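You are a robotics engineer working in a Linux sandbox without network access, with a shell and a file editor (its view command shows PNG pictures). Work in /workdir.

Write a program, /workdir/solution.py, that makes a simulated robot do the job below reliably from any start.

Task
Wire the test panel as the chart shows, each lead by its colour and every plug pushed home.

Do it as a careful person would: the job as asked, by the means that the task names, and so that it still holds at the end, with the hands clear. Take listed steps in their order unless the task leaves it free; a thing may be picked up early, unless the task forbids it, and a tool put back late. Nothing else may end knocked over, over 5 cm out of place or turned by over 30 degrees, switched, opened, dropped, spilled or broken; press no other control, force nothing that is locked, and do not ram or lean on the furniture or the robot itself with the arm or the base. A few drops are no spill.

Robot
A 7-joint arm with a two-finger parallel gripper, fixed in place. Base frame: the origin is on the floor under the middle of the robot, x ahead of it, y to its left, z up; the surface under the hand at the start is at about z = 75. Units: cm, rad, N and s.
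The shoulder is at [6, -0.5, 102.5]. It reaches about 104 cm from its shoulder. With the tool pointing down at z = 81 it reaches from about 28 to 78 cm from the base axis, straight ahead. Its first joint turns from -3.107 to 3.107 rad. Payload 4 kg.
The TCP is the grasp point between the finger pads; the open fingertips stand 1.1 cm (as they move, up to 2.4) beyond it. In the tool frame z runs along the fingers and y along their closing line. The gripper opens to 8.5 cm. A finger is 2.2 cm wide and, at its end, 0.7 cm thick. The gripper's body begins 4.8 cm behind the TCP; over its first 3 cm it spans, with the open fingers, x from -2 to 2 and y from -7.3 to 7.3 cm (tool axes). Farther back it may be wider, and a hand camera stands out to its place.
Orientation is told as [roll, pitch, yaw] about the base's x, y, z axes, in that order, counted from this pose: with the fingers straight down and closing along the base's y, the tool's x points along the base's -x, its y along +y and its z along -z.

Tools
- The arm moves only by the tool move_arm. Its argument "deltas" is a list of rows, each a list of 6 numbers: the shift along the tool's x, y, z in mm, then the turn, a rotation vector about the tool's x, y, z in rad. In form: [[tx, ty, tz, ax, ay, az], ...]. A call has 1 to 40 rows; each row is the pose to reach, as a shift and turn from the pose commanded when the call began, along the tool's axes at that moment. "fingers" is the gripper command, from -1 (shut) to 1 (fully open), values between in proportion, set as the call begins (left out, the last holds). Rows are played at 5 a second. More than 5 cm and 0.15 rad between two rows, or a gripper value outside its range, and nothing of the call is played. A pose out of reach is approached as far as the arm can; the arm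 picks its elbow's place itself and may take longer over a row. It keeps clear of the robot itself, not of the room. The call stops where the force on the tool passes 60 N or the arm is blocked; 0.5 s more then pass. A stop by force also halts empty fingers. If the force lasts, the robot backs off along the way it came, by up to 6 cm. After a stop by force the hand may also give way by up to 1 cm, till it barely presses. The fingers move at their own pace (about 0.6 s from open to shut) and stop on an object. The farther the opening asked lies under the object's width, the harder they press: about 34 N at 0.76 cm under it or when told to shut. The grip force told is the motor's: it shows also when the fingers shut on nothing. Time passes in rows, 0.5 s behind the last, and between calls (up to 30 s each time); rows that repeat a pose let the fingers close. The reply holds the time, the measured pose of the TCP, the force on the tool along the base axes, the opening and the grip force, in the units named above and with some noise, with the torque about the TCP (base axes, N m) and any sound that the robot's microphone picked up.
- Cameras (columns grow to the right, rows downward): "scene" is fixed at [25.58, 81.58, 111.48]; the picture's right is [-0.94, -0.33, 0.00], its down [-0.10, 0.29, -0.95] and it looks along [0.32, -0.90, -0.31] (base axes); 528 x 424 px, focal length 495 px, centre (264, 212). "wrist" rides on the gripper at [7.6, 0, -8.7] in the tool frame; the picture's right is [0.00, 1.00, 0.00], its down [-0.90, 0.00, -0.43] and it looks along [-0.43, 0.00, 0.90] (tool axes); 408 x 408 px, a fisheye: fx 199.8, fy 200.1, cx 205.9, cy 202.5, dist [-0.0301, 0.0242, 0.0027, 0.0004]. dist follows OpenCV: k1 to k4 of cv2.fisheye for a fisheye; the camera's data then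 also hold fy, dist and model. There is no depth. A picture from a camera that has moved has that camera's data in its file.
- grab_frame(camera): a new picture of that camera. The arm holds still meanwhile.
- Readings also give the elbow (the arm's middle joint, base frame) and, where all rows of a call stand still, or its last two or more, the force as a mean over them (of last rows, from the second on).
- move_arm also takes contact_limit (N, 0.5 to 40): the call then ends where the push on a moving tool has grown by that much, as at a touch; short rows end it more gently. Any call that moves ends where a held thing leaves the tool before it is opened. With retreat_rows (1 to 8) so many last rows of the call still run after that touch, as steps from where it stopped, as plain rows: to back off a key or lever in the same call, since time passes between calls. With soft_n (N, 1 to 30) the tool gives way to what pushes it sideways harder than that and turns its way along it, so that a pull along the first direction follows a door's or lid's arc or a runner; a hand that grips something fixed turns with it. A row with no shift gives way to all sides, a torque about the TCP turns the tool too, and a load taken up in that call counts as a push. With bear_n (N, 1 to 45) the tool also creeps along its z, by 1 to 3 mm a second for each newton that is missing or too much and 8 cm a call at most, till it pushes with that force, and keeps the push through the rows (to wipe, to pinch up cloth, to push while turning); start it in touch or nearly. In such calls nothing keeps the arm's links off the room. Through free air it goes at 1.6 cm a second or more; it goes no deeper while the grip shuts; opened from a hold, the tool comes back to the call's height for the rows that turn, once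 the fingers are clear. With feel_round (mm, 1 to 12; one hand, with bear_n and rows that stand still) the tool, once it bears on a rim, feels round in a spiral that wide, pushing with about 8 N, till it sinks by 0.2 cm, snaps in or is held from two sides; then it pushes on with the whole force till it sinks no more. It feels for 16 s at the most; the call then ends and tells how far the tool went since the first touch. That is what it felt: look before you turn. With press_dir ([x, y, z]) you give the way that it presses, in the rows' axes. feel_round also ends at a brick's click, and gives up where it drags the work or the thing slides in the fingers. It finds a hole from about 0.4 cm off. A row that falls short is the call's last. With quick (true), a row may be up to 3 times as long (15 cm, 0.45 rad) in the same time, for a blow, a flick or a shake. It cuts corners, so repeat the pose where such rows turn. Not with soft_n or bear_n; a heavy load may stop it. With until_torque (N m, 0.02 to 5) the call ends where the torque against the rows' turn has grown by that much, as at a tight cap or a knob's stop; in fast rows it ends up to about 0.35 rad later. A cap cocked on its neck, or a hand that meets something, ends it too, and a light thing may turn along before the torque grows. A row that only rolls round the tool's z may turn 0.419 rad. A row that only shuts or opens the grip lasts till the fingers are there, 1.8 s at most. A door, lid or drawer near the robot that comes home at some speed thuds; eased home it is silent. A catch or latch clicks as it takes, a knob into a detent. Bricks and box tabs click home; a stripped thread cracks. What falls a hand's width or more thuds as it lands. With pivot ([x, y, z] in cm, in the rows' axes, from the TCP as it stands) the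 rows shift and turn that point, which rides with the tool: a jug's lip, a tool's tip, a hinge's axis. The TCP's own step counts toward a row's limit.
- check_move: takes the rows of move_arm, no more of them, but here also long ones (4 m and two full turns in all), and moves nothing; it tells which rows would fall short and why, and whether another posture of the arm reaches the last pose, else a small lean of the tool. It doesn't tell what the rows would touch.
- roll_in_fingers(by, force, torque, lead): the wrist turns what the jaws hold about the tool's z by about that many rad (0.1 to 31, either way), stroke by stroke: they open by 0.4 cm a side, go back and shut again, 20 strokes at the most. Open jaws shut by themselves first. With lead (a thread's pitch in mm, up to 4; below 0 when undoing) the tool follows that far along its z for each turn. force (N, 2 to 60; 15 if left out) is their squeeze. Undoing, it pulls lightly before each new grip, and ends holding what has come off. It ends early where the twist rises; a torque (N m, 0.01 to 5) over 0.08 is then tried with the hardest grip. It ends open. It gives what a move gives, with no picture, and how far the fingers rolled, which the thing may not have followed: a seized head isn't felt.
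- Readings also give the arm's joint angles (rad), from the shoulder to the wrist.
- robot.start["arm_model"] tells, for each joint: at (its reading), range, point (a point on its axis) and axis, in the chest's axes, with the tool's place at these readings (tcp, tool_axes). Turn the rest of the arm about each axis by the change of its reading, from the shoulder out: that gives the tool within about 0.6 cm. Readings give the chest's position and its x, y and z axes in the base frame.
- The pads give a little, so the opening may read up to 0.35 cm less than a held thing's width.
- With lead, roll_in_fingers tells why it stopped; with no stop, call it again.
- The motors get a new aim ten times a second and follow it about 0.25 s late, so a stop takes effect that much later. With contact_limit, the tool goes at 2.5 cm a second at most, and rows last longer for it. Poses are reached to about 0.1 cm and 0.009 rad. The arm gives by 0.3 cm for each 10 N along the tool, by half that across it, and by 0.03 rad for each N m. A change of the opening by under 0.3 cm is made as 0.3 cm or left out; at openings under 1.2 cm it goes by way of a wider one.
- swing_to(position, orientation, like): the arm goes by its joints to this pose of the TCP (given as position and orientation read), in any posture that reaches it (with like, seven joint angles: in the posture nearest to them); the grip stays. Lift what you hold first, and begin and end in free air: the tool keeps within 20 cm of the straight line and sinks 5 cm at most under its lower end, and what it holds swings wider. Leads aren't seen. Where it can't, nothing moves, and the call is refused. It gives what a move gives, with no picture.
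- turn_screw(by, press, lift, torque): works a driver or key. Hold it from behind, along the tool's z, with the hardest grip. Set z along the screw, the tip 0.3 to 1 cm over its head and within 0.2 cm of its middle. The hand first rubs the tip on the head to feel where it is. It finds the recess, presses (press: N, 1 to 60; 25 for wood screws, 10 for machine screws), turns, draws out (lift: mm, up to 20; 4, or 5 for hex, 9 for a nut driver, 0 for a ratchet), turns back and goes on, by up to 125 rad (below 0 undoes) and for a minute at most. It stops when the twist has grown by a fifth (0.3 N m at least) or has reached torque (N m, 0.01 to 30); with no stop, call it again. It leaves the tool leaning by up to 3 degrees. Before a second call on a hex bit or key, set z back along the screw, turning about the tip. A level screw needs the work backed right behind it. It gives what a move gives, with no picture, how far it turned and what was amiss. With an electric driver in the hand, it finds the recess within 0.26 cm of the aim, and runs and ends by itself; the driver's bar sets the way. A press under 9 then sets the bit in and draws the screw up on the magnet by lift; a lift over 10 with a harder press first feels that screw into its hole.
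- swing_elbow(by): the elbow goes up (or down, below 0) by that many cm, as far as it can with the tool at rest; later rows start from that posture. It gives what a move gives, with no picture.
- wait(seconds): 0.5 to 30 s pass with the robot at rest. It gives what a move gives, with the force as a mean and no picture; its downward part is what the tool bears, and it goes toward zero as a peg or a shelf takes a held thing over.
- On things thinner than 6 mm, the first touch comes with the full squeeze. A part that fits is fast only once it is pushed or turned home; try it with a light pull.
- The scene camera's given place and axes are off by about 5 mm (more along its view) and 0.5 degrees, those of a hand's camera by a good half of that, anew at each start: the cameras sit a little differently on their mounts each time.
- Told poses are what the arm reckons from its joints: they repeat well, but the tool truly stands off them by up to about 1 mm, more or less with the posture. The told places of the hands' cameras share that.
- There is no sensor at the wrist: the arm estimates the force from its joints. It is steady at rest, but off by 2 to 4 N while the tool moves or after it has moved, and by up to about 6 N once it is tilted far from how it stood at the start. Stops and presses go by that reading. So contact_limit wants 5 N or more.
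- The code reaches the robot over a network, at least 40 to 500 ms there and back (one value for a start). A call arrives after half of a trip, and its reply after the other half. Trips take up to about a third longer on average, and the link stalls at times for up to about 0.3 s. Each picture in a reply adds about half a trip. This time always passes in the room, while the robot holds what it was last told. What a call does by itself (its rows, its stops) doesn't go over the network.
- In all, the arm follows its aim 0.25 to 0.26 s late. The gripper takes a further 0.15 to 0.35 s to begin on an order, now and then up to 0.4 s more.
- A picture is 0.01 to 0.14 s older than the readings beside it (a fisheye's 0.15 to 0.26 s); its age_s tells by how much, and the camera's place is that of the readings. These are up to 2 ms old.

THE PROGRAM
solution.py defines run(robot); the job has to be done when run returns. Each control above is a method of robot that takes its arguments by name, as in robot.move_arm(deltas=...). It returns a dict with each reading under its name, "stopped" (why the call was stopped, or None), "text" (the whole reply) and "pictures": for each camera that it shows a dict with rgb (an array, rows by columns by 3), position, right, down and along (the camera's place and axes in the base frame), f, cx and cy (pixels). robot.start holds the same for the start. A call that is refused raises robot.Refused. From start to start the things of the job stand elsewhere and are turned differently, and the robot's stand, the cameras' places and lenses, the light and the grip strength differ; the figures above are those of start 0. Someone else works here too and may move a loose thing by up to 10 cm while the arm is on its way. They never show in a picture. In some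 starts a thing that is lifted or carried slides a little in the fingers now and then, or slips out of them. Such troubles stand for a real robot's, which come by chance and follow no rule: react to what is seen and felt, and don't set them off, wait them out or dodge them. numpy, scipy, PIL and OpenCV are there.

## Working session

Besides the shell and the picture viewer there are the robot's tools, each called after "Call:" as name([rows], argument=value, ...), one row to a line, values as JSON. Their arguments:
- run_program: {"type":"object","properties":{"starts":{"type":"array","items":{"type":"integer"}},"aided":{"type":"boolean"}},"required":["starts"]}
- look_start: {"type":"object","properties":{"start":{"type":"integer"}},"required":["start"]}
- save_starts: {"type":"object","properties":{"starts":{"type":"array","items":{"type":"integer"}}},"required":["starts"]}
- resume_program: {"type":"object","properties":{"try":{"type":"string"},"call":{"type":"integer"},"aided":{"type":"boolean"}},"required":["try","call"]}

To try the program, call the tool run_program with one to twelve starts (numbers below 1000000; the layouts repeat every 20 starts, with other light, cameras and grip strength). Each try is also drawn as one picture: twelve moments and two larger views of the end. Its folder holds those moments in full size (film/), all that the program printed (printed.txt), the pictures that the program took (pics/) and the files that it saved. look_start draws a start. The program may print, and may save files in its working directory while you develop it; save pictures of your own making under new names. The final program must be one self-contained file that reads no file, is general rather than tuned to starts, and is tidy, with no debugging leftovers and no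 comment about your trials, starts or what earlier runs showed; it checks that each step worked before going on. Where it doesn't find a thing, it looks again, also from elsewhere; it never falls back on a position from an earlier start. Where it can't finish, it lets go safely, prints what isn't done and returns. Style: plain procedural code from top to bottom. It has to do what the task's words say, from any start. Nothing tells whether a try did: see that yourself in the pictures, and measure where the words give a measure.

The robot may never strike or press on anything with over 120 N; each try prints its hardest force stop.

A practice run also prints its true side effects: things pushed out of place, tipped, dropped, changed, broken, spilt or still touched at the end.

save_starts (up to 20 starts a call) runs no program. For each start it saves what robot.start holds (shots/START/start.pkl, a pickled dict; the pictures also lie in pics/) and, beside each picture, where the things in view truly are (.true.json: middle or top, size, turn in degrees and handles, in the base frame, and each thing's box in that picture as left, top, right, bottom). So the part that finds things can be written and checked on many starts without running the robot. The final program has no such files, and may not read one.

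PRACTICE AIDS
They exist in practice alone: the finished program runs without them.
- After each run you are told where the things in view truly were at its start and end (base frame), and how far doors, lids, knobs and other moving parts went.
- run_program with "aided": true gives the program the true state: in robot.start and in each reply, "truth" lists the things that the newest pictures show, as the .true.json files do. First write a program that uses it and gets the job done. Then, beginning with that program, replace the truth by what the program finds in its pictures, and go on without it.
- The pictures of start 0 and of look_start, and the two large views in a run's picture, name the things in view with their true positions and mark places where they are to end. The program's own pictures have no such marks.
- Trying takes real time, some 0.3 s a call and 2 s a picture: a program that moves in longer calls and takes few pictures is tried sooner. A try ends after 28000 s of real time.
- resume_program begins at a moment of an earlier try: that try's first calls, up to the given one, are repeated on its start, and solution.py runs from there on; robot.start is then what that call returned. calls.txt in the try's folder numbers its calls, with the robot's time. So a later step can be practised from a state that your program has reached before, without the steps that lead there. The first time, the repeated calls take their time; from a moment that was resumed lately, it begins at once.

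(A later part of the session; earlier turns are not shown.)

```bash
cd /workdir && cat parts/p6_job.py
```

```text
# ---------------------------------------------------------------- looking

def measure_panel(job, scene):
    """Finds the panel, then fits its pose and the hand camera's mount to pictures from all round."""
    job["panel"], score = rough_panel(make_view(scene))
    if score < 0.15:
        return None
    side = np.sign(job["winding"])
    travel(job, [panel_pose(job, [-6, 0, 21], np.pi, -0.3)], side, rest=2)
    views = [look(job)]
    job["panel"], match = lock_on_panel(views[0], job["panel"])
    if match < 0.6:
        return None
    for point, swing, lean in [([0, 0, 9], np.pi, -0.6), ([0, -8 * side, 11], side * np.pi / 2, 0), ([-8, 0, 10], 0, 0),
                               ([-3, 0, 7], 0, 0.55), ([0, 8 * side, 11], -side * np.pi / 2, 0)]:
        travel(job, [panel_pose(job, point, swing, lean)], side, rest=2)
        views.append(look(job))
    job["panel"], job["mount"], count, error = adjust([view["raw"] for view in views], job["panel"])
    job["table"] = job["panel"]["at"][2] - PANEL_HEIGHT
    job["gains"] = colour_gains(views, job["panel"])
    say("panel", job["panel"]["at"], score, match, count, error, job["gains"])
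    return views[4] if count >= 16 and error < 0.5 else None


def read_chart(job, view):
    """The sockets for each colour. White and red fit one link each; the chart's bars tell the other two."""
    foot = on_panel(job["panel"], [13, 0, -PANEL_HEIGHT])
    sheet = job["panel"]["axes"] @ turn([0, -0.94, 0])
    left, right = (project(view, plane_grid(foot, sheet, (3, 16), span, 3)) for span in ((2, 18), (-18, -2)))
    bars = colour_map(view, "blue", job["gains"]) - colour_map(view, "yellow", job["gains"])
    balance = sample(bars, left).sum() - sample(bars, right).sum()
    say("chart", float(balance))
    return dict(zip(("white", "red", "blue", "yellow") if balance > 0 else ("white", "red", "yellow", "blue"), LINKS))


def survey(job, colour, anchor, attempt):
    """Looks down on the table, from other places at each attempt. Lists the lead's loose plugs: (pose, picture)."""
    u, v = [(-25, 0), (-22, 7), (-27, -7)][attempt % 3]
    found, job["overview"] = [], []
    for side in [SOCKETS[anchor][1] + 6] if anchor else [18, -18]:
        travel(job, hop_to(job, panel_pose(job, [u, v + side, 16]), 18), rest=2, fingers=opening(3.0))
        view = look(job)
        job["overview"].append(view)
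        for score, pose in spot_plugs(view, colour, job["gains"], job["panel"]):
            if anchor and (pose[0] - on_panel(job["panel"], SOCKETS[anchor])) @ pose[1][:, 0] < 0:
                pose = nudged(pose, np.array([0, 0, 0, 0, 0, np.pi]))
            if not anchor or np.linalg.norm(pose[0] - on_panel(job["panel"], SOCKETS[anchor])) < 27:
                found.append((score - 0.004 * np.linalg.norm(pose[0] - view["at"]), pose, view))
    plugs = []
    for score, pose, view in sorted(found, key=lambda item: -item[0]):
        if score > 0.22 and all(np.linalg.norm(pose[0] - other[0]) > 5 for other, _ in plugs):
            plugs.append((pose, view))
            say("  spotted", colour, round(score, 2), in_panel(job["panel"], pose[0]))
    return plugs[:2 + attempt // 2]


def locate(job, colour, pose, first_view):
    """Looks closely from two sides at a spotted plug. Returns its pose and the pictures, or None."""
    middle, across = place_points(pose, [-1.3, 0, 0]), pose[1][:, 1]
    heading = np.arctan2(pose[1][1, 0], pose[1][0, 0])
    goals = [view_pose(job, middle, offset, heading) for offset in (9 * across, -9 * across)]
    views = []
    for goal in sorted(filter(None, goals), key=lambda goal: np.linalg.norm(goal[0] - job["tool"][0])):
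        travel(job, hop_to(job, goal, 16 if job["seated"] else 8), rest=2)
        views.append(look(job))
    views += [first_view] * (len(views) < 2)
    ray = (first_view["at"] - middle) / (first_view["at"] - middle)[2]
    slack = [1, 1, 1, 0.01, 0.5, 0.5]
    guesses = [nudged((pose[0] + ray * height, pose[1]), np.array([0, 0, 0, 0, pitch, 0]))
               for height, pitch in ((0, 0), (0.7, 0.3), (1.4, 0.6), (2.2, 0.9))]
    pose, _ = max((fit_outline(views, colour, job["gains"], guess, slack, (4.0,)) for guess in guesses), key=lambda fit: fit[1])
    fits = []
    for roll in (0, 0.8) if PLUGS[colour]["round"] else (0, 0.8, 1.57, -0.8):
        rolled, match = fit_outline(views, colour, job["gains"], (pose[0], pose[1] @ turn([roll, 0, 0])), slack, (3.0, 2.0))
        fits.append((*fit_faces(views, colour, rolled, [0.5, 0.5, 0.5, 0.7, 0.3, 0.3]), match))
    pose, cost, _ = min(fits, key=lambda fit: fit[1])
    report(job, colour, pose, "faces", [(round(c, 1), roll_of(p), round(m, 2)) for p, c, m in fits])
    if max(fit[2] for fit in fits) < 0.72 or not np.isfinite(cost):
        return None
    thick = PLUGS[colour]["grip"][2]
    if abs(pose[1][2, 0]) < 0.09 and place_points(pose, [-1.3, 0, 0])[2] - job["table"] < thick + 0.15:
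        if abs(pose[1][2, 1]) < 0.25 or PLUGS[colour]["round"]:
            pose = (np.array([*pose[0][:2], job["table"] + thick]), turn(np.arctan2(pose[1][1, 0], pose[1][0, 0]) * UP))
    return pose, views


def plugs_in_place(job):
    """The sockets in which pictures from two sides show a plug of the right colour."""
    shares = dict.fromkeys(SOCKETS, 0.0)
    for v in (9, -9):
        travel(job, hop_to(job, panel_pose(job, [-17, v, 12], 0, 0.5), 18), rest=2, fingers=opening(3.0))
        view = look(job)
        for colour, link in job["leads"].items():
            for socket in link:
                face = on_panel(job["panel"], SOCKETS[socket]) + plane_grid(
                    0, job["panel"]["axes"][:, [2, 1]], (0.8, 2.4), (-0.4, 0.4), 5)
                shares[socket] = max(shares[socket], sample(colour_map(view, colour, job["gains"]), project(view, face)).mean())
    say("shares", {k: round(float(x), 2) for k, x in shares.items()})
    return {socket for socket, share in shares.items() if share > 0.5}


# ---------------------------------------------------------------- taking and laying down

def still_there(job, colour, pose):
    """Whether a last look from close by shows the plug where it was."""
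    view = look(job)
    seen, match = fit_outline([view], colour, job["gains"], pose, [1, 1, 1, 0.01, 0.05, 0.1], (3.0, 2.0))
    aside = np.cross(place_points(seen, [-1.3, 0, 0]) - place_points(pose, [-1.3, 0, 0]), unit(pose[0] - view["at"]))
    say("  confirm", round(match, 2), np.linalg.norm(aside), (seen[0] - pose[0]) @ pose[1])
    return match > 0.6 and np.linalg.norm(aside) < 0.4


def square_grip(job, colour):
    """Whether the opening is that of a plug held by its narrow sides. A round-tipped one may be held any way."""
    _, wide, thick, _ = PLUGS[colour]["grip"]
    widest = np.hypot(wide, thick) if PLUGS[colour]["round"] else wide
    return 2 * wide - 0.2 < job["width"] < 2 * widest + 0.15


def take(job, colour, pose, plans, anyhow=False):
    """Grips a plug by the first of the plans that is in reach. Returns its pose in tool axes, or None."""
    for plan in plans:
        (point, axes), away = plan["tool"], plan["away"]
        way = hop_to(job, (point + 3 * away, axes), 14 if job["seated"] else 10)
        if in_reach(job, way + [(point, axes)]):
            break
    else:
        return None
    say("  plan", plan["cost"], "open", plan["opening"], "slant %.0f" % np.degrees(np.arccos(plan["hold"][1][0, 0])), "up", away[2], "stretch", stretch(job, plan["tool"]))
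    if not travel(job, way, rest=3, fingers=opening(plan["opening"])) or not still_there(job, colour, pose):
        return None
    travel(job, [(point + away, axes)], step=1.0)
    travel(job, [(point, axes)], rest=2, step=0.25, contact_limit=8)
    shut_gently(job, plan["width"])
    hold = ((plan["plug"] - job["tool"][0]) @ job["tool"][1] * [1, 0, 1], plan["hold"][1])
    say("  gripped", job["width"], "short", (job["tool"][0] - point) @ pose[1])
    good = 0.7 < job["width"] < 2.3 if anyhow else square_grip(job, colour) and (job["tool"][0] - point) @ away < 0.45
    if not good:
        set_fingers(job, plan["opening"])
        travel(job, [eased(job, (point + 5 * away, axes))])
        return None
    travel(job, [eased(job, (point + 2 * away + 3 * UP, axes))], step=1.5)
    check_hold(job, colour, hold)
    return hold


def holding(job):
    return abs(job["reply"]["width"] - job["width"]) < 0.2


def let_go(job):
    """Opens the fingers a little and draws them back: over the panel along the tool, over the table upward."""
    set_fingers(job, job["width"] + 1.2)
    point, axes = job["tool"]
    back = -axes[:, 2] if in_panel(job["panel"], point)[0] > BLOCKS["board"][0] else 0.5 * UP
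    travel(job, [eased(job, (point + 7 * back, axes)), eased(job, (point + 12 * back + 4 * UP, axes))], step=2.5)


def lay_down(job, colour, hold, anchor):
    """Lays the held plug on a free spot, with its lead drawn out straight behind it."""
    point, axes = job["tool"]
    tool, forward = plan_rest(job, colour, hold, anchor) if job["reply"]["width"] > 0.15 else (None, None)
    say("  lay down", tool and in_panel(job["panel"], tool[0]), job["reply"]["width"])
    lift = [(point + 4 * UP, axes)]
    ahead = job["panel"]["axes"][:, 0] * min(0, -14 - in_panel(job["panel"], point)[0])
    if not tool:
        travel(job, lift)
    elif anchor:
        travel(job, lift + [(point + 4 * UP + ahead / 2, axes), (tool[0] + 5 * UP, tool[1])], step=3)
    else:
        travel(job, lift + [(point + 6 * UP + 1.5 * ahead, axes)], step=3)
        travel(job, hop_to(job, (tool[0] - 22 * forward + 25 * UP, tool[1]), 28), rest=6, step=3)
    if tool:
        travel(job, [(tool[0] + 2.5 * UP, tool[1])], step=2)
        travel(job, [tool], step=0.5, contact_limit=8)
    let_go(job)
    peek(job, "laid down")


def fetch(job, colour, socket, anchor, attempt):
    """Takes a loose plug so that it can go into the socket. Returns its pose in tool axes, or None.

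    A free lead whose plugs both lie badly is laid down anew instead.
    """
    slants = (50, 46, 42, 38) if SOCKETS[socket][0] > 0 else (50, 46, 42, 38, 34)
    options, awkward = [], None
    for rank, (pose, view) in enumerate(survey(job, colour, anchor, attempt)):
        plans = [] if anchor else plan_grip(job, colour, pose, clutter_map(job, [view], colour, pose[0]), slants)
        cost = plans[0]["cost"] if plans else 20
        options.append((0.1 * rank + cost + 30 * (np.linalg.norm(pose[0] - job["tried"]) < 3.5), pose, view))
    for _, pose, view in sorted(options, key=lambda option: option[0]):
        found = locate(job, colour, pose, view)
        if found:
            pose, clutter = found[0], clutter_map(job, found[1], colour, found[0][0])
            plans = plan_grip(job, colour, pose, clutter, slants)
            say("  plans", [round(float(plan["cost"]), 1) for plan in plans[:3]])
            if plans and plans[0]["cost"] < 6 + min(attempt, 2) and (anchor or job["misses"] % 3 < 2):
                job["tried"] = pose[0]
                return take(job, colour, pose, plans)
            if anchor:
                job["misses"] += 2
                return None
            awkward = awkward or (pose, clutter)
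    hold = awkward and take(job, colour, awkward[0], plan_grip(job, colour, *awkward, (25, 12, 0), True), True)
    if hold:
        lay_down(job, colour, hold, None)
        job["misses"] = -1
    return None


# ---------------------------------------------------------------- plugging in

def plug_pose(job, hold, point, swing=180, pitch=88):
    """The tool's pose for a held plug at a point in panel axes. In degrees, the plug is turned by `swing`
    from pointing along u, and pitched down."""
    axes = turn(np.radians(swing) * UP) @ turn([0, np.radians(pitch), 0])
    return tool_for(hold, on_panel(job["panel"], point), job["panel"]["axes"] @ axes)


def trail(job, hold, socket, way):
    """Lifts the whole lead and draws it to the socket in one of the TRAILS; its far plug stays on the table."""
    (u, v, w), (bearing, swing, aside) = SOCKETS[socket], way

    def stop(ahead, height, pitch):
        return plug_pose(job, hold, [ahead, v + aside + (u - ahead) * np.tan(np.radians(bearing)), height], swing, pitch)

    point, axes = job["tool"]
    start = in_panel(job["panel"], point)
    if start[0] > BLOCKS["board"][0] and abs(start[1]) < 20:
        lift = [plug_pose(job, hold, [-8, start[1], 13], 180, 70), stop(-20, 22, 50)]
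    else:
        lift = [(point + 8 * UP, tool_axes(heading_of(axes))), plug_pose(job, hold, [-20, v + 12, 21], 90, 50)]
    travel(job, lift + [eased(job, stop(-28, 22, 20))], rest=8, step=3)
    say("  trail", way)
    peek(job, "hang")
    stops = [stop(-24, 16, 25), stop(-17, 8, 40), stop(u - 6, 5, 75), stop(u, w + 4.5, 85), plug_pose(job, hold, [u, v, w + 2.4])]
    return holding(job) and travel(job, [eased(job, pose) for pose in stops], step=1.5)


def carry(job, hold, socket):
    """Brings the second plug from the table to above its socket."""
    u, v, w = SOCKETS[socket]
    between = (v + in_panel(job["panel"], job["tool"][0])[1]) / 2
    ways = [([-11, between, 6], 170, 55), ([-7, v, 7], 180, 85), ([u, v, 5], 180, 88), ([u, v, w + 2.4], 180, 88)]
    return holding(job) and travel(job, [eased(job, plug_pose(job, hold, *way)) for way in ways], step=2.0)


def push_line(job):
    """The way to aim a push: the slanted arm yields to the back, so it leans to the front."""
    return job["panel"]["axes"] @ unit(np.array([-0.25, 0, -1]))


def press(job, force):
    """Takes the side load off a plug in its socket and pushes it down until the force has grown that much."""
    point, axes = job["tool"]
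    point = point + np.clip(np.array(job["reply"]["contact_force"]) * [0.04, 0.04, 0], -0.5, 0.5)
    travel(job, [(point, axes), (point + 3.0 * push_line(job), axes)], step=0.25, contact_limit=force)


def push_home(job, colour, hold, socket):
    """Sets the plug on the socket, feels for the hole and pushes it in. Tells whether it clicked."""
    place, tip = np.array(SOCKETS[socket]), PLUGS[colour]["tip"][0]

    def offset():
        return in_panel(job["panel"], place_points(job["tool"], hold[0])) - place

    job["heard"].discard("snap")
    for spiral in (4, 7):
        for height in (0.7, 0.4):
            travel(job, [plug_pose(job, hold, place + [0.13, 0, tip + height])], rest=2, step=0.7)
        if not holding(job) or np.linalg.norm(offset()[:2]) > 0.6:
            return False
        check_hold(job, colour, hold)
        t0, o0 = job["reply"]["time"], offset()
        note(job, job["robot"].move_arm(deltas=[[0] * 6] * 3, bear_n=24, feel_round=spiral,
                                        press_dir=(push_line(job) @ job["tool"][1]).tolist(),
                                        pivot=place_points(hold, [tip, 0, 0]).tolist()))
        say("  push", socket, spiral, offset(), np.round(np.array(job["reply"]["contact_force"]) @ job["panel"]["axes"]), job["heard"], job["reply"]["time"] - t0, o0[:2])
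        if "snap" not in job["heard"] and offset()[2] < tip - 0.05:
            travel(job, [plug_pose(job, hold, place + [0.05, 0, offset()[2] + 0.1])], rest=2, step=0.2)
            press(job, 28)
            say("  press", offset(), np.round(np.array(job["reply"]["contact_force"]) @ job["panel"]["axes"]), job["heard"])
        if "snap" in job["heard"]:
            press(job, 12)
            return True
    return False


def regrip(job, colour, socket):
    """Grips the plug that sits in the socket. Returns its pose in tool axes, or None."""
    _, wide, thick, _ = PLUGS[colour]["grip"]
    hold = hold_for(np.radians(50), thick + 0.1, 0.5)
    point, axes = plug_pose(job, hold, SOCKETS[socket], 180, 90)
    if not travel(job, hop_to(job, (point - 12 * axes[:, 2] + 2 * UP, axes), 18), fingers=opening(2.8)):
        return None
    travel(job, [(point - 4 * axes[:, 2], axes)], rest=2, step=2)
    travel(job, [(point, axes)], rest=2, step=0.5, contact_limit=10)
    shut_gently(job, 2 * wide)
    say("  regrip", socket, job["width"], job["tool"][0] - point)
    if arrived(job, (point, axes), 0.4):
        if square_grip(job, colour):
            return hold
        if job["width"] < 0.7:
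            job["seated"].discard(socket)
    let_go(job)
    return None


def pull_out(job, colour, socket):
    """Unplugs a lead to lay it anew. Returns the plug's pose in tool axes, or None."""
    hold = regrip(job, colour, socket)
    if not hold:
        return None
    point, axes = job["tool"]
    travel(job, [(point - 2.0 * push_line(job), axes)], step=0.25, contact_limit=35)
    say("  pulled", job["tool"][0] - point, job["heard"], job["reply"]["width"])
    if "pop" not in job["heard"] and job["tool"][0][2] < point[2] + 1.5:
        let_go(job)
        return None
    travel(job, [(point + 3.5 * UP, axes)], step=0.5)
    job["heard"].discard("pop")
    job["seated"].discard(socket)
    return hold


def check_plugs(job):
    """Looks at the panel. Plugs that aren't seen, or all if one was heard to come loose, are felt and pressed."""
    unwind(job)
    doubtful = job["seated"] - plugs_in_place(job) or job["seated"] & set(SOCKETS if "pop" in job["heard"] else ())
    say("  doubtful", doubtful, job["heard"])
    job["heard"].discard("pop")
    for colour, link in job["leads"].items():
        for socket in doubtful.intersection(link):
            if regrip(job, colour, socket):
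                press(job, 26)
                let_go(job)


def wire_lead(job, colour):
    """Plugs in both ends of a lead. Where the second end is not to be had, it unplugs the first and lays it anew."""
    link, trails, job["misses"] = job["leads"][colour], 0, 0
    job["colour"] = colour
    for attempt in range(20):
        if "pop" in job["heard"]:
            check_plugs(job)
        inside = [socket for socket in link if socket in job["seated"]]
        if len(inside) == 2:
            return
        say("=====", colour, attempt, inside)
        unwind(job)
        anchor = inside[0] if inside and job["misses"] < 3 else None
        socket = link[1] if anchor == link[0] else link[0]
        if inside and not anchor:
            hold, job["misses"] = pull_out(job, colour, inside[0]), 0
        else:
            hold = fetch(job, colour, socket, anchor, job["misses"])
        job["misses"] += 1
        if not hold:
            continue
        if anchor:
            brought = carry(job, hold, socket)
        else:
            way = TRAILS[-1] if PLUGS[colour]["round"] and not trails else TRAILS[trails % len(TRAILS)]
            if job["variant"] and trails in (0, 2) and colour != "red":
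                way = TRAILS[2 - trails]
            brought, trails = trail(job, hold, socket, way), trails + 1
        if brought and push_home(job, colour, hold, socket):
            job["seated"].add(socket)
            job["misses"] = 0
            let_go(job)
            peek(job, socket + " in")
        else:
            lay_down(job, colour, hold, anchor)


def wire_panel(job):
    robot = job["robot"]
    view = measure_panel(job, robot.start["pictures"]["scene"])
    for _ in range(2):
        view = view or measure_panel(job, robot.grab_frame(camera="scene")["pictures"]["scene"])
    if not view:
        return
    job["leads"] = read_chart(job, view)
    for _ in range(1):
        for colour in job["leads"]:
            wire_lead(job, colour)
        check_plugs(job)
        if len(job["seated"]) == len(SOCKETS):
            return
```

```bash
cd /workdir && cat parts/p4_plan.py parts/p5_motion.py
```

```text
# ---------------------------------------------------------------- planning a grip

def gripper_points(width):
    """Points on the outside of the hand at that opening, in tool axes."""
    half, tip = width / 2, 2.4 - 0.018 * width ** 2
    rings = [(tip - back, 1.1, y) for back, outer in ((0, 0.7), (0.6, 1.0), (1.2, 1.35), (2.5, 1.35), (4.0, 1.35))
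             for y in (half, half + outer / 2, half + outer)]
    links = np.array([(tip - 4.4, 1.4, half + 3.1), (-4.5, 2.0, 5.0 + half / 2), (-6.5, 2.0, 6.7 + half / 7), (-8, 2.0, 6.0)])
    rings += [*links, *(links[1:] + links[:-1]) / 2, *(links * [1, 1, 0.6])]
    points = [(x, side * y, z) for z, wide, y in rings for x in (-wide, -wide / 2, 0, wide) for side in (-1, 1)]
    points += [(radius * np.cos(a), radius * np.sin(a), z) for a in np.arange(12) * np.pi / 6
               for z, radius in ((-8, 3.8), (-12, 4.0), (-16, 4.7), (-23, 4.7), (-31, 5.0))]
    for xs, ys, zs in (((-5.5,), (-2, 2), (-12, -8)), ((6.5, 10), (-1.5, 1.5), (-11.7, -8.3)),
                       ((8.2,), (-4.6, 0, 4.6), (-16.5, -14))):
        points += [(x, y, z) for x in xs for y in ys for z in zs]
    return np.array(points)


def room_round(job, points, arches=False):
    """The least distance of points from the table, and from the things on the panel and behind it."""
    local = in_panel(job["panel"], points)
    height = local[:, 2] + PANEL_HEIGHT
    boxes = list(BLOCKS.values())
    for u, v, w in map(SOCKETS.get, job["seated"]):
        boxes += [(u - 0.6, u + 0.6, v - 0.8, v + 0.8, w + 2.6), (u - 0.4, u + 0.4, v - 0.4, v + 0.4, w + 4.2)]
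    boxes += [(-6, 11, -17, 17, 12)] if arches and job["seated"] else []
    u0, u1, v0, v1, top = np.array(boxes).T[..., None]
    u, v, w = local.T
    return height.min(), min(np.max([u0 - u, u - u1, v0 - v, v - v1, w - top], 0).min(),
                             (0.8 * (13 - u) + 0.58 * height).min())


def stretch(job, tool):
    """The distance from the shoulder to the wrist at that pose of the tool."""
    return np.linalg.norm(tool[0] - WRIST * tool[1][:, 2] - job["shoulder"])


def strained(job, tool, margin=0.0):
    """Whether a pose of the tool needs a straight elbow or a fully bent wrist, or comes within `margin` of it."""
    reach = stretch(job, tool)
    if reach > 72.3 - margin:
        return True
    along = (tool[0] - WRIST * tool[1][:, 2] - job["shoulder"]) / reach
    droop = np.arccos(np.clip((reach ** 2 + FOREARM ** 2 - UPPER_ARM ** 2) / (2 * reach * FOREARM), -1, 1))
    forearm = np.cos(droop) * along + np.sin(droop) * unit(along * along[2] - UP)
    return forearm @ tool[1][:, 2] < np.cos(2.0 - 0.05 * margin)


def eased(job, pose):
    """The pose with the tool turned upright as far as the arm needs to hold it at ease."""
    tilt = turn_between(pose[1], tool_axes(heading_of(pose[1])))
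    poses = [(pose[0], turn(share * tilt) @ pose[1]) for share in np.linspace(0, 1, 9)]
    return next((pose for pose in poses if not strained(job, pose, 2.0)), poses[-1])


def clutter_map(job, views, colour, centre):
    """Heights of the other loose leads above the table round `centre`, five cells to the cm."""
    heights = np.zeros((121, 121), np.float32)
    loose = [other for other, link in job["leads"].items() if other != colour and not set(link) <= job["seated"]]
    for view, other in product(views, loose):
        for level, top, size in ((0.2, 0.4, 1), (0.8, 1.25, 4)):
            grid = plane_grid(np.array([*centre[:2], job["table"] + level]), np.eye(3), (-12, 12), (-12, 12), 5)
            pixels = project(view, grid)
            covered = (sample(colour_map(view, other, job["gains"]), pixels) > 0.45) & (pixels[..., 1] < FINGER_ROW)
            covered &= in_panel(job["panel"], grid)[..., 0] < BLOCKS["board"][0]
            heights = np.maximum(heights, top * ndimage.binary_opening(covered, np.ones((size, size))))
    return centre, ndimage.grey_dilation(heights, 2)


def tool_for(hold, point, axes):
    """The tool's pose that puts a held plug at this pose; `hold` is the plug's pose in tool axes."""
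    tool = axes @ hold[1].T
    return point - tool @ hold[0], tool


def hold_for(slant, depth, back=0.3):
    """A plug's pose between the fingers. They come from its top and behind, `slant` off its top's normal,
    reach `depth` below its axis and end `back` behind the grip's front face."""
    c, s = np.cos(slant), np.sin(slant)
    axes = np.array([[c, 0, s], [0, -1, 0], [s, 0, -c]])
    return np.array([-1.1, 0, 2.35]) + axes @ [back + 2.2 * c, 0, depth], axes


def plan_grip(job, colour, pose, clutter, slants, edgewise=False):
    """The best ways to take a plug at one of these slants, by its narrow sides or, `edgewise`, by any two.

    The fingers may come a little askew, as they straighten the plug when they shut.
    """
    _, wide, thick, _ = PLUGS[colour]["grip"]
    centre, heights = clutter
    ways, plans = [], []
    for quarter, roll, yaw, slant, sink, play in product(
            range(0, 4, 1 if edgewise or PLUGS[colour]["round"] else 2), (0, -0.12, 0.12, -0.25, 0.25),
            (0, -0.2, 0.2, -0.4, 0.4), slants, (0.6, 0.25, -0.08, -0.4), (0.65, 0.4)):
        plug = nudged(nudged(pose, np.array([0, 0, 0, quarter * np.pi / 2 + roll, 0, 0])), np.array([0, 0, 0, 0, 0, yaw]))
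        cost = 10 * abs(roll) + 5 * abs(yaw) + 0.07 * (slants[0] - slant) + 1.5 * (0.65 - play)
        cost += np.interp(sink, [-0.4, -0.08, 0.6], [2.0, 0.4, 0]) + (1 - plug[1][2, 2])
        if plug[1][2, 2] > 0.45:
            ways.append((cost, plug, quarter % 2, slant, sink, play + 1.5 * abs(yaw), 0.3 + 0.5 * abs(yaw)))
    for cost, plug, odd, slant, sink, play, back in sorted(ways, key=lambda way: way[0]):
        if len(plans) >= 10 and cost > plans[9]["cost"]:
            break
        across, down = (thick, wide) if odd else (wide, thick)
        play = max(play, np.hypot(wide, thick) - across + 0.3)
        hold = hold_for(np.radians(slant), down + sink, back)
        tool, away = tool_for(hold, *plug), plug[1][:, 2]
        points = place_points(tool, gripper_points(2 * (across + play)))
        if strained(job, tool) or points[:, 2].min() < job["table"] + 0.03:
            continue
        points = np.concatenate([points + lift * away for lift in (0, 1.5, 3)])
        floor, room = room_round(job, points)
        if room < 0.35:
            continue
        points = np.concatenate([points, place_points(tool, gripper_points(2 * across + 0.3))])
        cells = np.clip(np.round((points[:, :2] - centre[:2]) * 5).astype(int) + 60, 0, 120)
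        cost += 12 * max(0, (heights[cells[:, 0], cells[:, 1]] - points[:, 2] + job["table"]).max())
        cost += 2 * max(0, 1 - room) + 2 * max(0, 0.5 - floor) * (sink > 0) + 0.4 * max(0, stretch(job, tool) - 70)
        plans.append({"cost": cost, "tool": tool, "away": away, "opening": 2 * (across + play), "width": 2 * across,
                      "hold": (hold[0], hold[1] @ turn([odd * np.pi / 2, 0, 0])), "plug": plug[0]})
        plans.sort(key=lambda plan: plan["cost"])
    return plans[:10]


def plan_rest(job, colour, hold, anchor):
    """The tool's pose that lays the held plug flat on a free spot, and the way that the plug then points.

    `anchor` is the socket that holds the lead's other plug, if any.
    """
    if anchor:
        spots = [(SOCKETS[anchor][0] + u, SOCKETS[anchor][1] + v, heading)
                 for u, v, heading in ((-20, 1, 3.0), (-19, 2.5, 2.85), (-21.5, 2, 2.95), (-18.5, 1, 3.0))]
    else:
        spots = [(u, v * side, side * np.pi / 2) for u in (-16, -20, -24, -28) for v in (6, 14, 22) for side in (1, -1)]
    options = []
    for u, v, heading in spots:
        point = on_panel(job["panel"], [u, v, 0.8 - PANEL_HEIGHT])
        level = job["panel"]["axes"] @ turn(heading * UP)
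        crowd = clutter_map(job, job["overview"], colour, point - 1.5 * level[:, 0])[1][42:79, 42:79].mean()
        for face, roll, pitch in product((0, np.pi), (0, -0.55, 0.55), (0.1, 0.45, 0.8)):
            at, axes = tool_for(hold, point, level @ turn([0, pitch, 0]) @ turn([face + roll, 0, 0]))
            points = place_points((at, axes), gripper_points(3.0))
            lift = max(0.9 * pitch, job["table"] + 0.3 - points[:, 2].min())
            tool = (at + lift * UP, axes)
            fits = room_round(job, points + lift * UP)[1] > 0.6 and stretch(job, tool) > 38
            if axes[2, 2] < -0.4 and fits and not strained(job, tool, 1.0):
                cost = 30 * crowd + lift + abs(roll) + pitch + 0.3 * np.linalg.norm(turn_between(job["tool"][1], axes))
                options.append((cost + 0.4 * job["rng"].random(), tool, level[:, 0]))
    return min(options, key=lambda option: option[0])[1:] if options else (None, None)


def view_pose(job, target, offset, heading):
    """A safe pose of the tool that shows `target` from `offset` beside it, turned near `heading`."""
    best = (np.inf, None)
    for height, swing, lean in product((14, 17, 20, 24), np.arange(-4, 4) * np.pi / 4, (0, -0.3, 0.3)):
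        camera = target + offset * height / 14 + height * UP
        ahead = (target - camera) @ [np.cos(heading + swing), np.sin(heading + swing), 0]
        axes = tool_axes(heading + swing, np.arctan2(ahead, height) + 0.17 + lean)
        tool = (camera - axes @ CAMERA, axes)
        cost = 0.4 * height + abs(swing) + 2 * abs(lean) + 3 * (1 + axes[2, 2])
        if cost < best[0] and stretch(job, tool) > 29 and not strained(job, tool, 4) and abs(winding(job, *tool, 0.0)) < 2.3:
            if min(room_round(job, place_points(tool, gripper_points(3.0)), True)) > 3:
                best = (cost, tool)
    return best[1]


# ---------------------------------------------------------------- moving the arm

def shoulder_place(start):
    return np.array(start["arm_model"]["point"][1]) @ np.array(start["chest axes"], float) + start["chest position"]


def tool_axes(heading, lean=0.0):
    """Fingers down with the camera on the side `heading`, then leaned so that they point that way."""
    return turn((heading + np.pi) * UP) @ turn([0, lean, 0]) @ TOOL_DOWN


def heading_of(axes):
    return np.arctan2(axes[1, 1], axes[0, 1]) + np.pi / 2


def panel_pose(job, point, swing=0.0, lean=0.0):
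    """A pose of the tool given in panel axes."""
    axes = job["panel"]["axes"]
    return on_panel(job["panel"], point), tool_axes(np.arctan2(axes[1, 0], axes[0, 0]) + swing, lean)


def winding(job, point, axes, near):
    """How far the hand is turned from the middle of the wrist's range, counted nearest to `near`."""
    wrist = point - WRIST * axes[:, 2] - job["shoulder"]
    return near + wrap(heading_of(axes) - np.arctan2(wrist[1], wrist[0]) - near)


def note(job, reply):
    """Keeps a reply, the tool's pose in it and the sounds that plugs made."""
    job["reply"] = reply
    job["tool"] = np.array(reply["position"], float), Rotation.from_euler("xyz", reply["orientation"]).as_matrix() @ TOOL_DOWN
    job["winding"] = winding(job, *job["tool"], reply["joint angles"][6] + 0.7 * reply["joint angles"][4])
    job["heard"] |= {word for word in ("snap", "pop") if word in str(reply.get("heard"))}
    return reply


def path_through(job, stops, side=1, step=4.5, swivel=0.14):
    """Poses from the tool's through `stops`, turning the way that the wrist allows.

    Near the end of the wrist's range `side` (1 or -1) tells which end to use.
    """
    poses, wound = [job["tool"]], job["winding"]
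    for point, axes in stops:
        start, goal = poses[-1], winding(job, point, axes, wound)
        if abs(goal - wound) > 0.7:
            goal = winding(job, point, axes, 0.85 * side)
        yaw = goal - wound + wrap(heading_of(axes) - heading_of(start[1]) - goal + wound)
        tilt, wound = turn_between(start[1], turn(-yaw * UP) @ axes), goal
        count = int(max(np.linalg.norm(point - start[0]) / step, np.linalg.norm(yaw * UP + tilt) / swivel)) + 1
        poses += [(start[0] + s * (point - start[0]), turn(s * yaw * UP) @ turn(s * tilt) @ start[1])
                  for s in np.arange(1, count + 1) / count]
    return poses[1:]


def rows_for(start, poses):
    """Rows of move_arm; their turns run on smoothly past half a turn."""
    rows, last = [], np.zeros(3)
    for point, axes in poses:
        vector = turn_between(start[1], axes) @ start[1]
        other = vector * (1 - 2 * np.pi / max(np.linalg.norm(vector), 1e-9))
        last = other if np.linalg.norm(last) > 2 and other @ last > 0 else vector
        rows.append([float(x) for x in (*(10 * (point - start[0]) @ start[1]), *last)])
    return rows


def arrived(job, pose, distance=0.6, angle=0.05):
    point, axes = job["tool"]
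    return np.linalg.norm(point - pose[0]) < distance and np.linalg.norm(turn_between(axes, pose[1])) < angle


def travel(job, stops, side=1, rest=0, step=4.5, **options):
    """Moves through the poses `stops` and stays `rest` rows at the last. Tells whether it got there."""
    poses = path_through(job, stops, side, step) + stops[-1:] * rest
    while True:
        count = 1
        while count < min(40, len(poses)) and np.linalg.norm(turn_between(job["tool"][1], poses[count][1])) < 2.8:
            count += 1
        reply = note(job, job["robot"].move_arm(deltas=rows_for(job["tool"], poses[:count]), **options))
        if reply["stopped"] or count == len(poses) or not arrived(job, poses[count - 1], 2.0, 0.13):
            return arrived(job, stops[-1])
        poses = poses[count - 1:]


def in_reach(job, stops):
    reply = job["robot"].check_move(deltas=rows_for(job["tool"], path_through(job, stops, 1, 9, 0.3)[:40]))
    if "would fall short" in reply:
        say("  reach", reply["text"][18:90])
    return "would fall short" not in reply


def raised(job, pose, height):
    return eased(job, (np.array([*pose[0][:2], max(pose[0][2], job["table"] + height)]), pose[1]))


def hop_to(job, goal, height):
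    """Stops on the way to a pose, at least that high above the table. The hand swings round upright."""
    def upright(point, axes):
        spots = [point, np.array([*(point - WRIST * axes[:, 2])[:2], point[2]])]
        nearer = min(spots, key=lambda spot: np.linalg.norm(spot - job["shoulder"]))
        return [(nearer, tool_axes(heading_of(axes)))] if axes[2, 2] > -0.85 else []

    start, end = raised(job, job["tool"], height), raised(job, goal, height)
    return [start, *upright(*start), *upright(*end), end, goal]


def unwind(job):
    """Where the wrist has rolled over, swings the empty hand to a posture with all joints mid-range."""
    if abs(job["reply"]["joint angles"][4]) < 1.3:
        return
    travel(job, [raised(job, job["tool"], 28)])
    point, axes = panel_pose(job, [-25, 0, 24])
    bearing = np.arctan2(*(point - job["shoulder"])[1::-1])
    orientation = Rotation.from_matrix(axes @ TOOL_DOWN).as_euler("xyz").tolist()
    posture = [bearing + 0.3, 0.3, 0.35, 1.7, 0, 1.2, winding(job, point, axes, 0.0)]
    if job["tool"][0][2] > job["table"] + 20:
        with suppress(job["robot"].Refused):
            note(job, job["robot"].swing_to(position=point.tolist(), orientation=orientation, like=posture))
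    say("  unwound", np.round(job["reply"]["joint angles"], 1))


def opening(width):
    """The gripper command for an opening in cm."""
    return float(np.clip(width / 4.25 - 1, -1, 1))


def set_fingers(job, width, rows=5):
    return note(job, job["robot"].move_arm(deltas=[[0] * 6] * rows, fingers=opening(width)))["width"]


def shut_gently(job, width):
    """Shuts the fingers on a thing of about that width, in steps, and rises off what gets under them."""
    load = job["reply"]["contact_force"][2]
    for gap in np.arange(job["reply"]["width"] - 0.4, max(width + 0.1, 1.3), -0.4):
        set_fingers(job, gap, 2)
        if job["reply"]["contact_force"][2] > load + 6:
            travel(job, [(job["tool"][0] + 0.15 * UP, job["tool"][1])])
    job["width"] = set_fingers(job, 0)


def look(job):
    return make_view(job["robot"].grab_frame(camera="wrist")["pictures"]["wrist"], job["mount"])
```

```bash
cd /workdir && cat dev/main3.py dev/dbg.py dev/mk.py dev/ed.py dev/m_a.py; cat dev/tr.sh; cat dev/sm.py
```

```text
def run(robot):
    job = {"robot": robot, "shoulder": shoulder_place(robot.start), "mount": np.zeros(6), "heard": set(),
           "seated": set(), "tried": np.zeros(3), "rng": np.random.default_rng(0)}
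    job["variant"] = int(robot.start["pictures"]["scene"]["rgb"].sum()) % 2
    note(job, robot.start)
    try:
        wire_panel(job)
    except Exception as error:
        log(traceback.format_exc())
        print("CRASH", repr(error)[:100])
    print("variant", job["variant"], "missing", [socket for socket in SOCKETS if socket not in job["seated"]], job["heard"])
    dump()


# ---- development only
import pickle as _pickle, re, traceback
_LOG = {"shots": [], "events": [], "truth": []}
_look, _note = look, note
_FILE = open("log.txt", "w")
np.set_printoptions(precision=2, suppress=True, linewidth=200)


def log(*words):
    print(*words, file=_FILE, flush=True)


def say(*words):
    log(">>", *[round(float(w), 2) if isinstance(w, float) else w for w in words])


def _keep(job, c, reply):
    c = dict(c); c["truth"] = reply.get("truth"); c["pose"] = job["tool"]; c["gains"] = job.get("gains")
    c["width"] = job["reply"]["width"]; c["mount"] = job["mount"]; c["panel"] = job.get("panel"); c["time"] = job["reply"]["time"]
    _LOG["shots"].append(c); _LOG["truth"] = reply.get("truth") or []
    job["calls"] = job.get("calls", 0) + 1
    return c


def look(job):
    reply = job["robot"].grab_frame(camera="wrist")
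    c = _keep(job, reply["pictures"]["wrist"], reply)
    log(">> [shot %d]" % (len(_LOG["shots"]) - 1))
    view = make_view(c, job["mount"]); view["n"] = len(_LOG["shots"]) - 1
    return view


def peek(job, tag):
    reply = job["robot"].grab_frame(camera="scene")
    _keep(job, reply["pictures"]["scene"], reply)
    h = np.degrees(np.arctan2(job["panel"]["axes"][1, 0], job["panel"]["axes"][0, 0]))
    say("[scene %d]" % (len(_LOG["shots"]) - 1), tag, "t%.0f" % job["reply"]["time"], *["%s y%d t%d;" % (in_panel(job["panel"], t["centre"]).round(1), (t["yaw"] - h + 90) % 180 - 90, t["tilt"])
        for t in _LOG["truth"] if t["name"] == job.get("colour", "") + " plug"])


def roll_of(pose):
    return int((np.degrees(Rotation.from_matrix(pose[1]).as_euler("xyz")[0]) + 90) % 180 - 90)


def report(job, colour, pose, tag, *more):
    L = PLUGS[colour]; c = place_points(pose, [(L["tip"][0] - L["grip"][0] - SLEEVE) / 2, 0, 0])
    ts = [t for t in _LOG["truth"] if t["name"] == colour + " plug"]
    _LOG["events"].append((tag, colour, pose, len(_LOG["shots"]) - 1))
    text = ""
    if ts:
        t = min(ts, key=lambda t: np.linalg.norm(c - t["centre"]))
        yaw = np.degrees(np.arctan2(pose[1][1, 1], pose[1][0, 1]))
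        text = "err(d,w,n) %s yaw %.1f tilt %.1f" % ((c - t["centre"]) @ pose[1], (yaw - t["yaw"] + 90) % 180 - 90, np.degrees(np.arccos(abs(pose[1][2, 0]))) - t["tilt"])
    say("  " + tag, in_panel(job["panel"], c).round(1), "rpy", np.degrees(Rotation.from_matrix(job["panel"]["axes"].T @ pose[1]).as_euler("xyz")).round(0) if abs(pose[1][2, 0]) < 0.99 else "", text, *more)


def note(job, reply):
    _note(job, reply)
    job["calls"] = job.get("calls", 0) + 1
    log("   t%.1f" % reply["time"], in_panel(job["panel"], reply["position"]) if "panel" in job else "", np.round(reply["orientation"], 2), "F", reply["contact_force"], "w", reply["width"],
          "q", np.round(reply["joint angles"], 2), "el", reply["elbow"][2], reply.get("heard") or "", str(reply["stopped"] or "")[:170])
    return reply


def dump():
    _pickle.dump(_LOG["shots"], open("shots.pkl", "wb"))
    _pickle.dump(_LOG["events"], open("events.pkl", "wb"))
    _pickle.dump(_LOG["jobs"], open("jobs.pkl", "wb"))


_LOG["jobs"] = {}
_note2 = note


def note(job, reply):
    _note2(job, reply)
    _LOG["jobs"][round(reply["time"], 1)] = _pickle.dumps({k: v for k, v in job.items() if k not in ("robot", "reply", "overview")})
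    return reply


def resumed(robot):
    job = _pickle.loads(STATE); job["robot"] = robot; job["overview"] = []
    note(job, robot.move_arm(deltas=[[0] * 6]))
    return job


def check_hold(job, colour, hold):
    job["hold"] = hold
    view = look(job)
    report(job, colour, (place_points(job["tool"], hold[0]), job["tool"][1] @ hold[1]), "held", job["reply"]["width"])
"""mk.py main [run_start time]: builds solution.py; with a run, embeds the job state at that time and prints the call number"""
import sys,glob,pickle
text=''.join(open(f).read() for f in sorted(glob.glob('parts/p*.py')))+open('dev/dbg.py').read()
if len(sys.argv)>2:
    n,s=sys.argv[2].split('_'); run=f'runs/{int(n):03d}_start{s}'; t=float(sys.argv[3])
    jobs=pickle.load(open(run+'/jobs.pkl','rb')); key=min(jobs,key=lambda k:abs(k-t))
    text+='\nSTATE = %r\n'%jobs[key]
    calls=[l.split() for l in open(run+'/calls.txt') if l[0].isdigit()]
    print(run,min((c for c in calls if c[3]=='move_arm'),key=lambda c:abs(float(c[1])-key)),key)
text+=open(f'dev/{sys.argv[1]}.py').read()
compile(text,'solution.py','exec'); open('solution.py','w').write(text)
import re
P={int(f[7]):f for f in __import__('glob').glob('parts/p*.py')}
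def sub(n, old, new):
    path=P.get(n,n); t=open(path).read(); assert t.count(old)==1,(path,old[:50],t.count(old)); open(path,'w').write(t.replace(old,new))
def func(n, name, new):
    path=P.get(n,n); t=open(path).read(); i=t.index('def %s('%name); m=re.search(r'\n\n\n|\Z', t[i:])
    open(path,'w').write(t[:i]+new.strip('\n')+(t[i+m.start():] or '\n'))


def run(robot):
    job = resumed(robot)
    hold = job["hold"]; socket = "USB"; place, tip = np.array(SOCKETS[socket]), 0.9

    def offset():
        return in_panel(job["panel"], place_points(job["tool"], hold[0])) - place
    for du, dv in [(x, 0) for x in (0.7, 0.55, 0.4, 0.3, 0.2, 0.1, 0, -0.1, -0.2, -0.3, -0.45, -0.6)] + [(0.05, y) for y in (0.45, 0.3, 0.2, -0.2, -0.3, -0.45)]:
        travel(job, [plug_pose(job, hold, place + [du, dv, tip + 0.45])], rest=2, step=0.5)
        o0 = offset(); f0 = np.array(job["reply"]["contact_force"])
        travel(job, [plug_pose(job, hold, place + [du, dv, 0.0])], step=0.12, contact_limit=7)
        say(du, dv, o0, offset(), np.round((job["reply"]["contact_force"] - f0) @ job["panel"]["axes"]), job["heard"], bool(job["reply"]["stopped"]))
        point, axes = job["tool"]
        travel(job, [(point + (tip + 0.45 - offset()[2]) * UP, axes)], step=0.5)
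    check_hold(job, "white", hold)
    dump()
#!/bin/bash
# tr.sh RUN_START TIME SOCKET WAYS
(echo; echo "SOCK = '$3'"; echo "WAYS = $4"; cat dev/m_t.py) > dev/m_a.py; python3 dev/mk.py m_a $1 $2
"""sm.py RUN starts: one token per attempt. Shot number, a/b = first/second plug, then what happened"""
import sys,re
for s in sys.argv[2:]:
    t=open(f'runs/{int(sys.argv[1]):03d}_start{s}/log.txt').read(); parts=t.split('>> ===== '); out=[]; col=None; shot=0
    for k,p in enumerate(parts[1:]):
        sh=re.findall(r'>> \[(?:shot|scene) (\d+)',parts[k]); shot=int(sh[-1]) if sh else shot
        p,_,chk=p.partition('>> shares')
        c=p.split()[0]; w=[]
        if c!=col: out.append('\n  '+c[:3].upper()+':'); col=c
        f=re.findall(r'faces \[(.*?)\] rpy \[(.*?)\]',p); two="['" in p.split('\n')[0]
        if 'regrip' in p: w.append('PULL'+('' if 'trail' in p else 'x'+re.search(r'regrip \D+(?:\d\D+ )?(\d\.\d+)',p)[1]))
        elif not f: w.append('nospot')
        elif two: a=[float(x) for x in f[-1][1].split()] or [0,90,0]; w.append('(%d,%d)r%dp%dh%d'%(*[round(float(x)) for x in f[-1][0].split()[:2]],a[0],a[1],a[2]%360))
        pl=re.search(r'  plan ([\d.]+) open \S+ slant (\d+)',p); cf=re.search(r'confirm (\S+) (\S+)',p); g=re.search(r'gripped (\S+)',p)
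        if f and 'plans' not in p: w.append('nofit')
        elif f and not pl: w.append('noreach' if '>>   reach' in p else 'noplan')
        elif pl:
            if int(pl[2])<30 or float(pl[1])>2: w.append(('s' if int(pl[2])<30 else 'd')+('%.0f'%float(pl[1]) if float(pl[1])>2 else ''))
            if not cf: w.append('nohop')
            elif not g: w.append('moved')
            elif 'held' not in p: w.append('badgrip'+g[1])
        tr=re.search(r'trail \((\S+), \S+, (\S+)\)',p)
        if tr and c!='red': w.append('T%s/%s'%(tr[1],tr[2]))
        n=len(re.findall(r'>>   push ',p))
        if re.search(r' in t\d',p): w.append('IN'+('2' if n>1 else ''))
        elif n: w.append('FAIL%d'%n)
        elif 'lay down' in p and not (pl and int(pl[2])<30): w.append('LOST' if 'lay down None' in p else 'NOWAY')
        for x in re.findall(r'limit at (\d+) N',p+chk): w.append('F'+x)
        d=re.search(r'doubtful (\{.*?\})',chk)
        if d: w.append('DOUBT'+d[1])
        if 'Traceback' in p+chk: w.append('CRASH')
        if w==['IN'] : out.append('ok;')
        else: out.append(f'#{shot}'+('b' if two else 'a')+' '+'-'.join(w)+';')
    print(s,' '.join(out))
```

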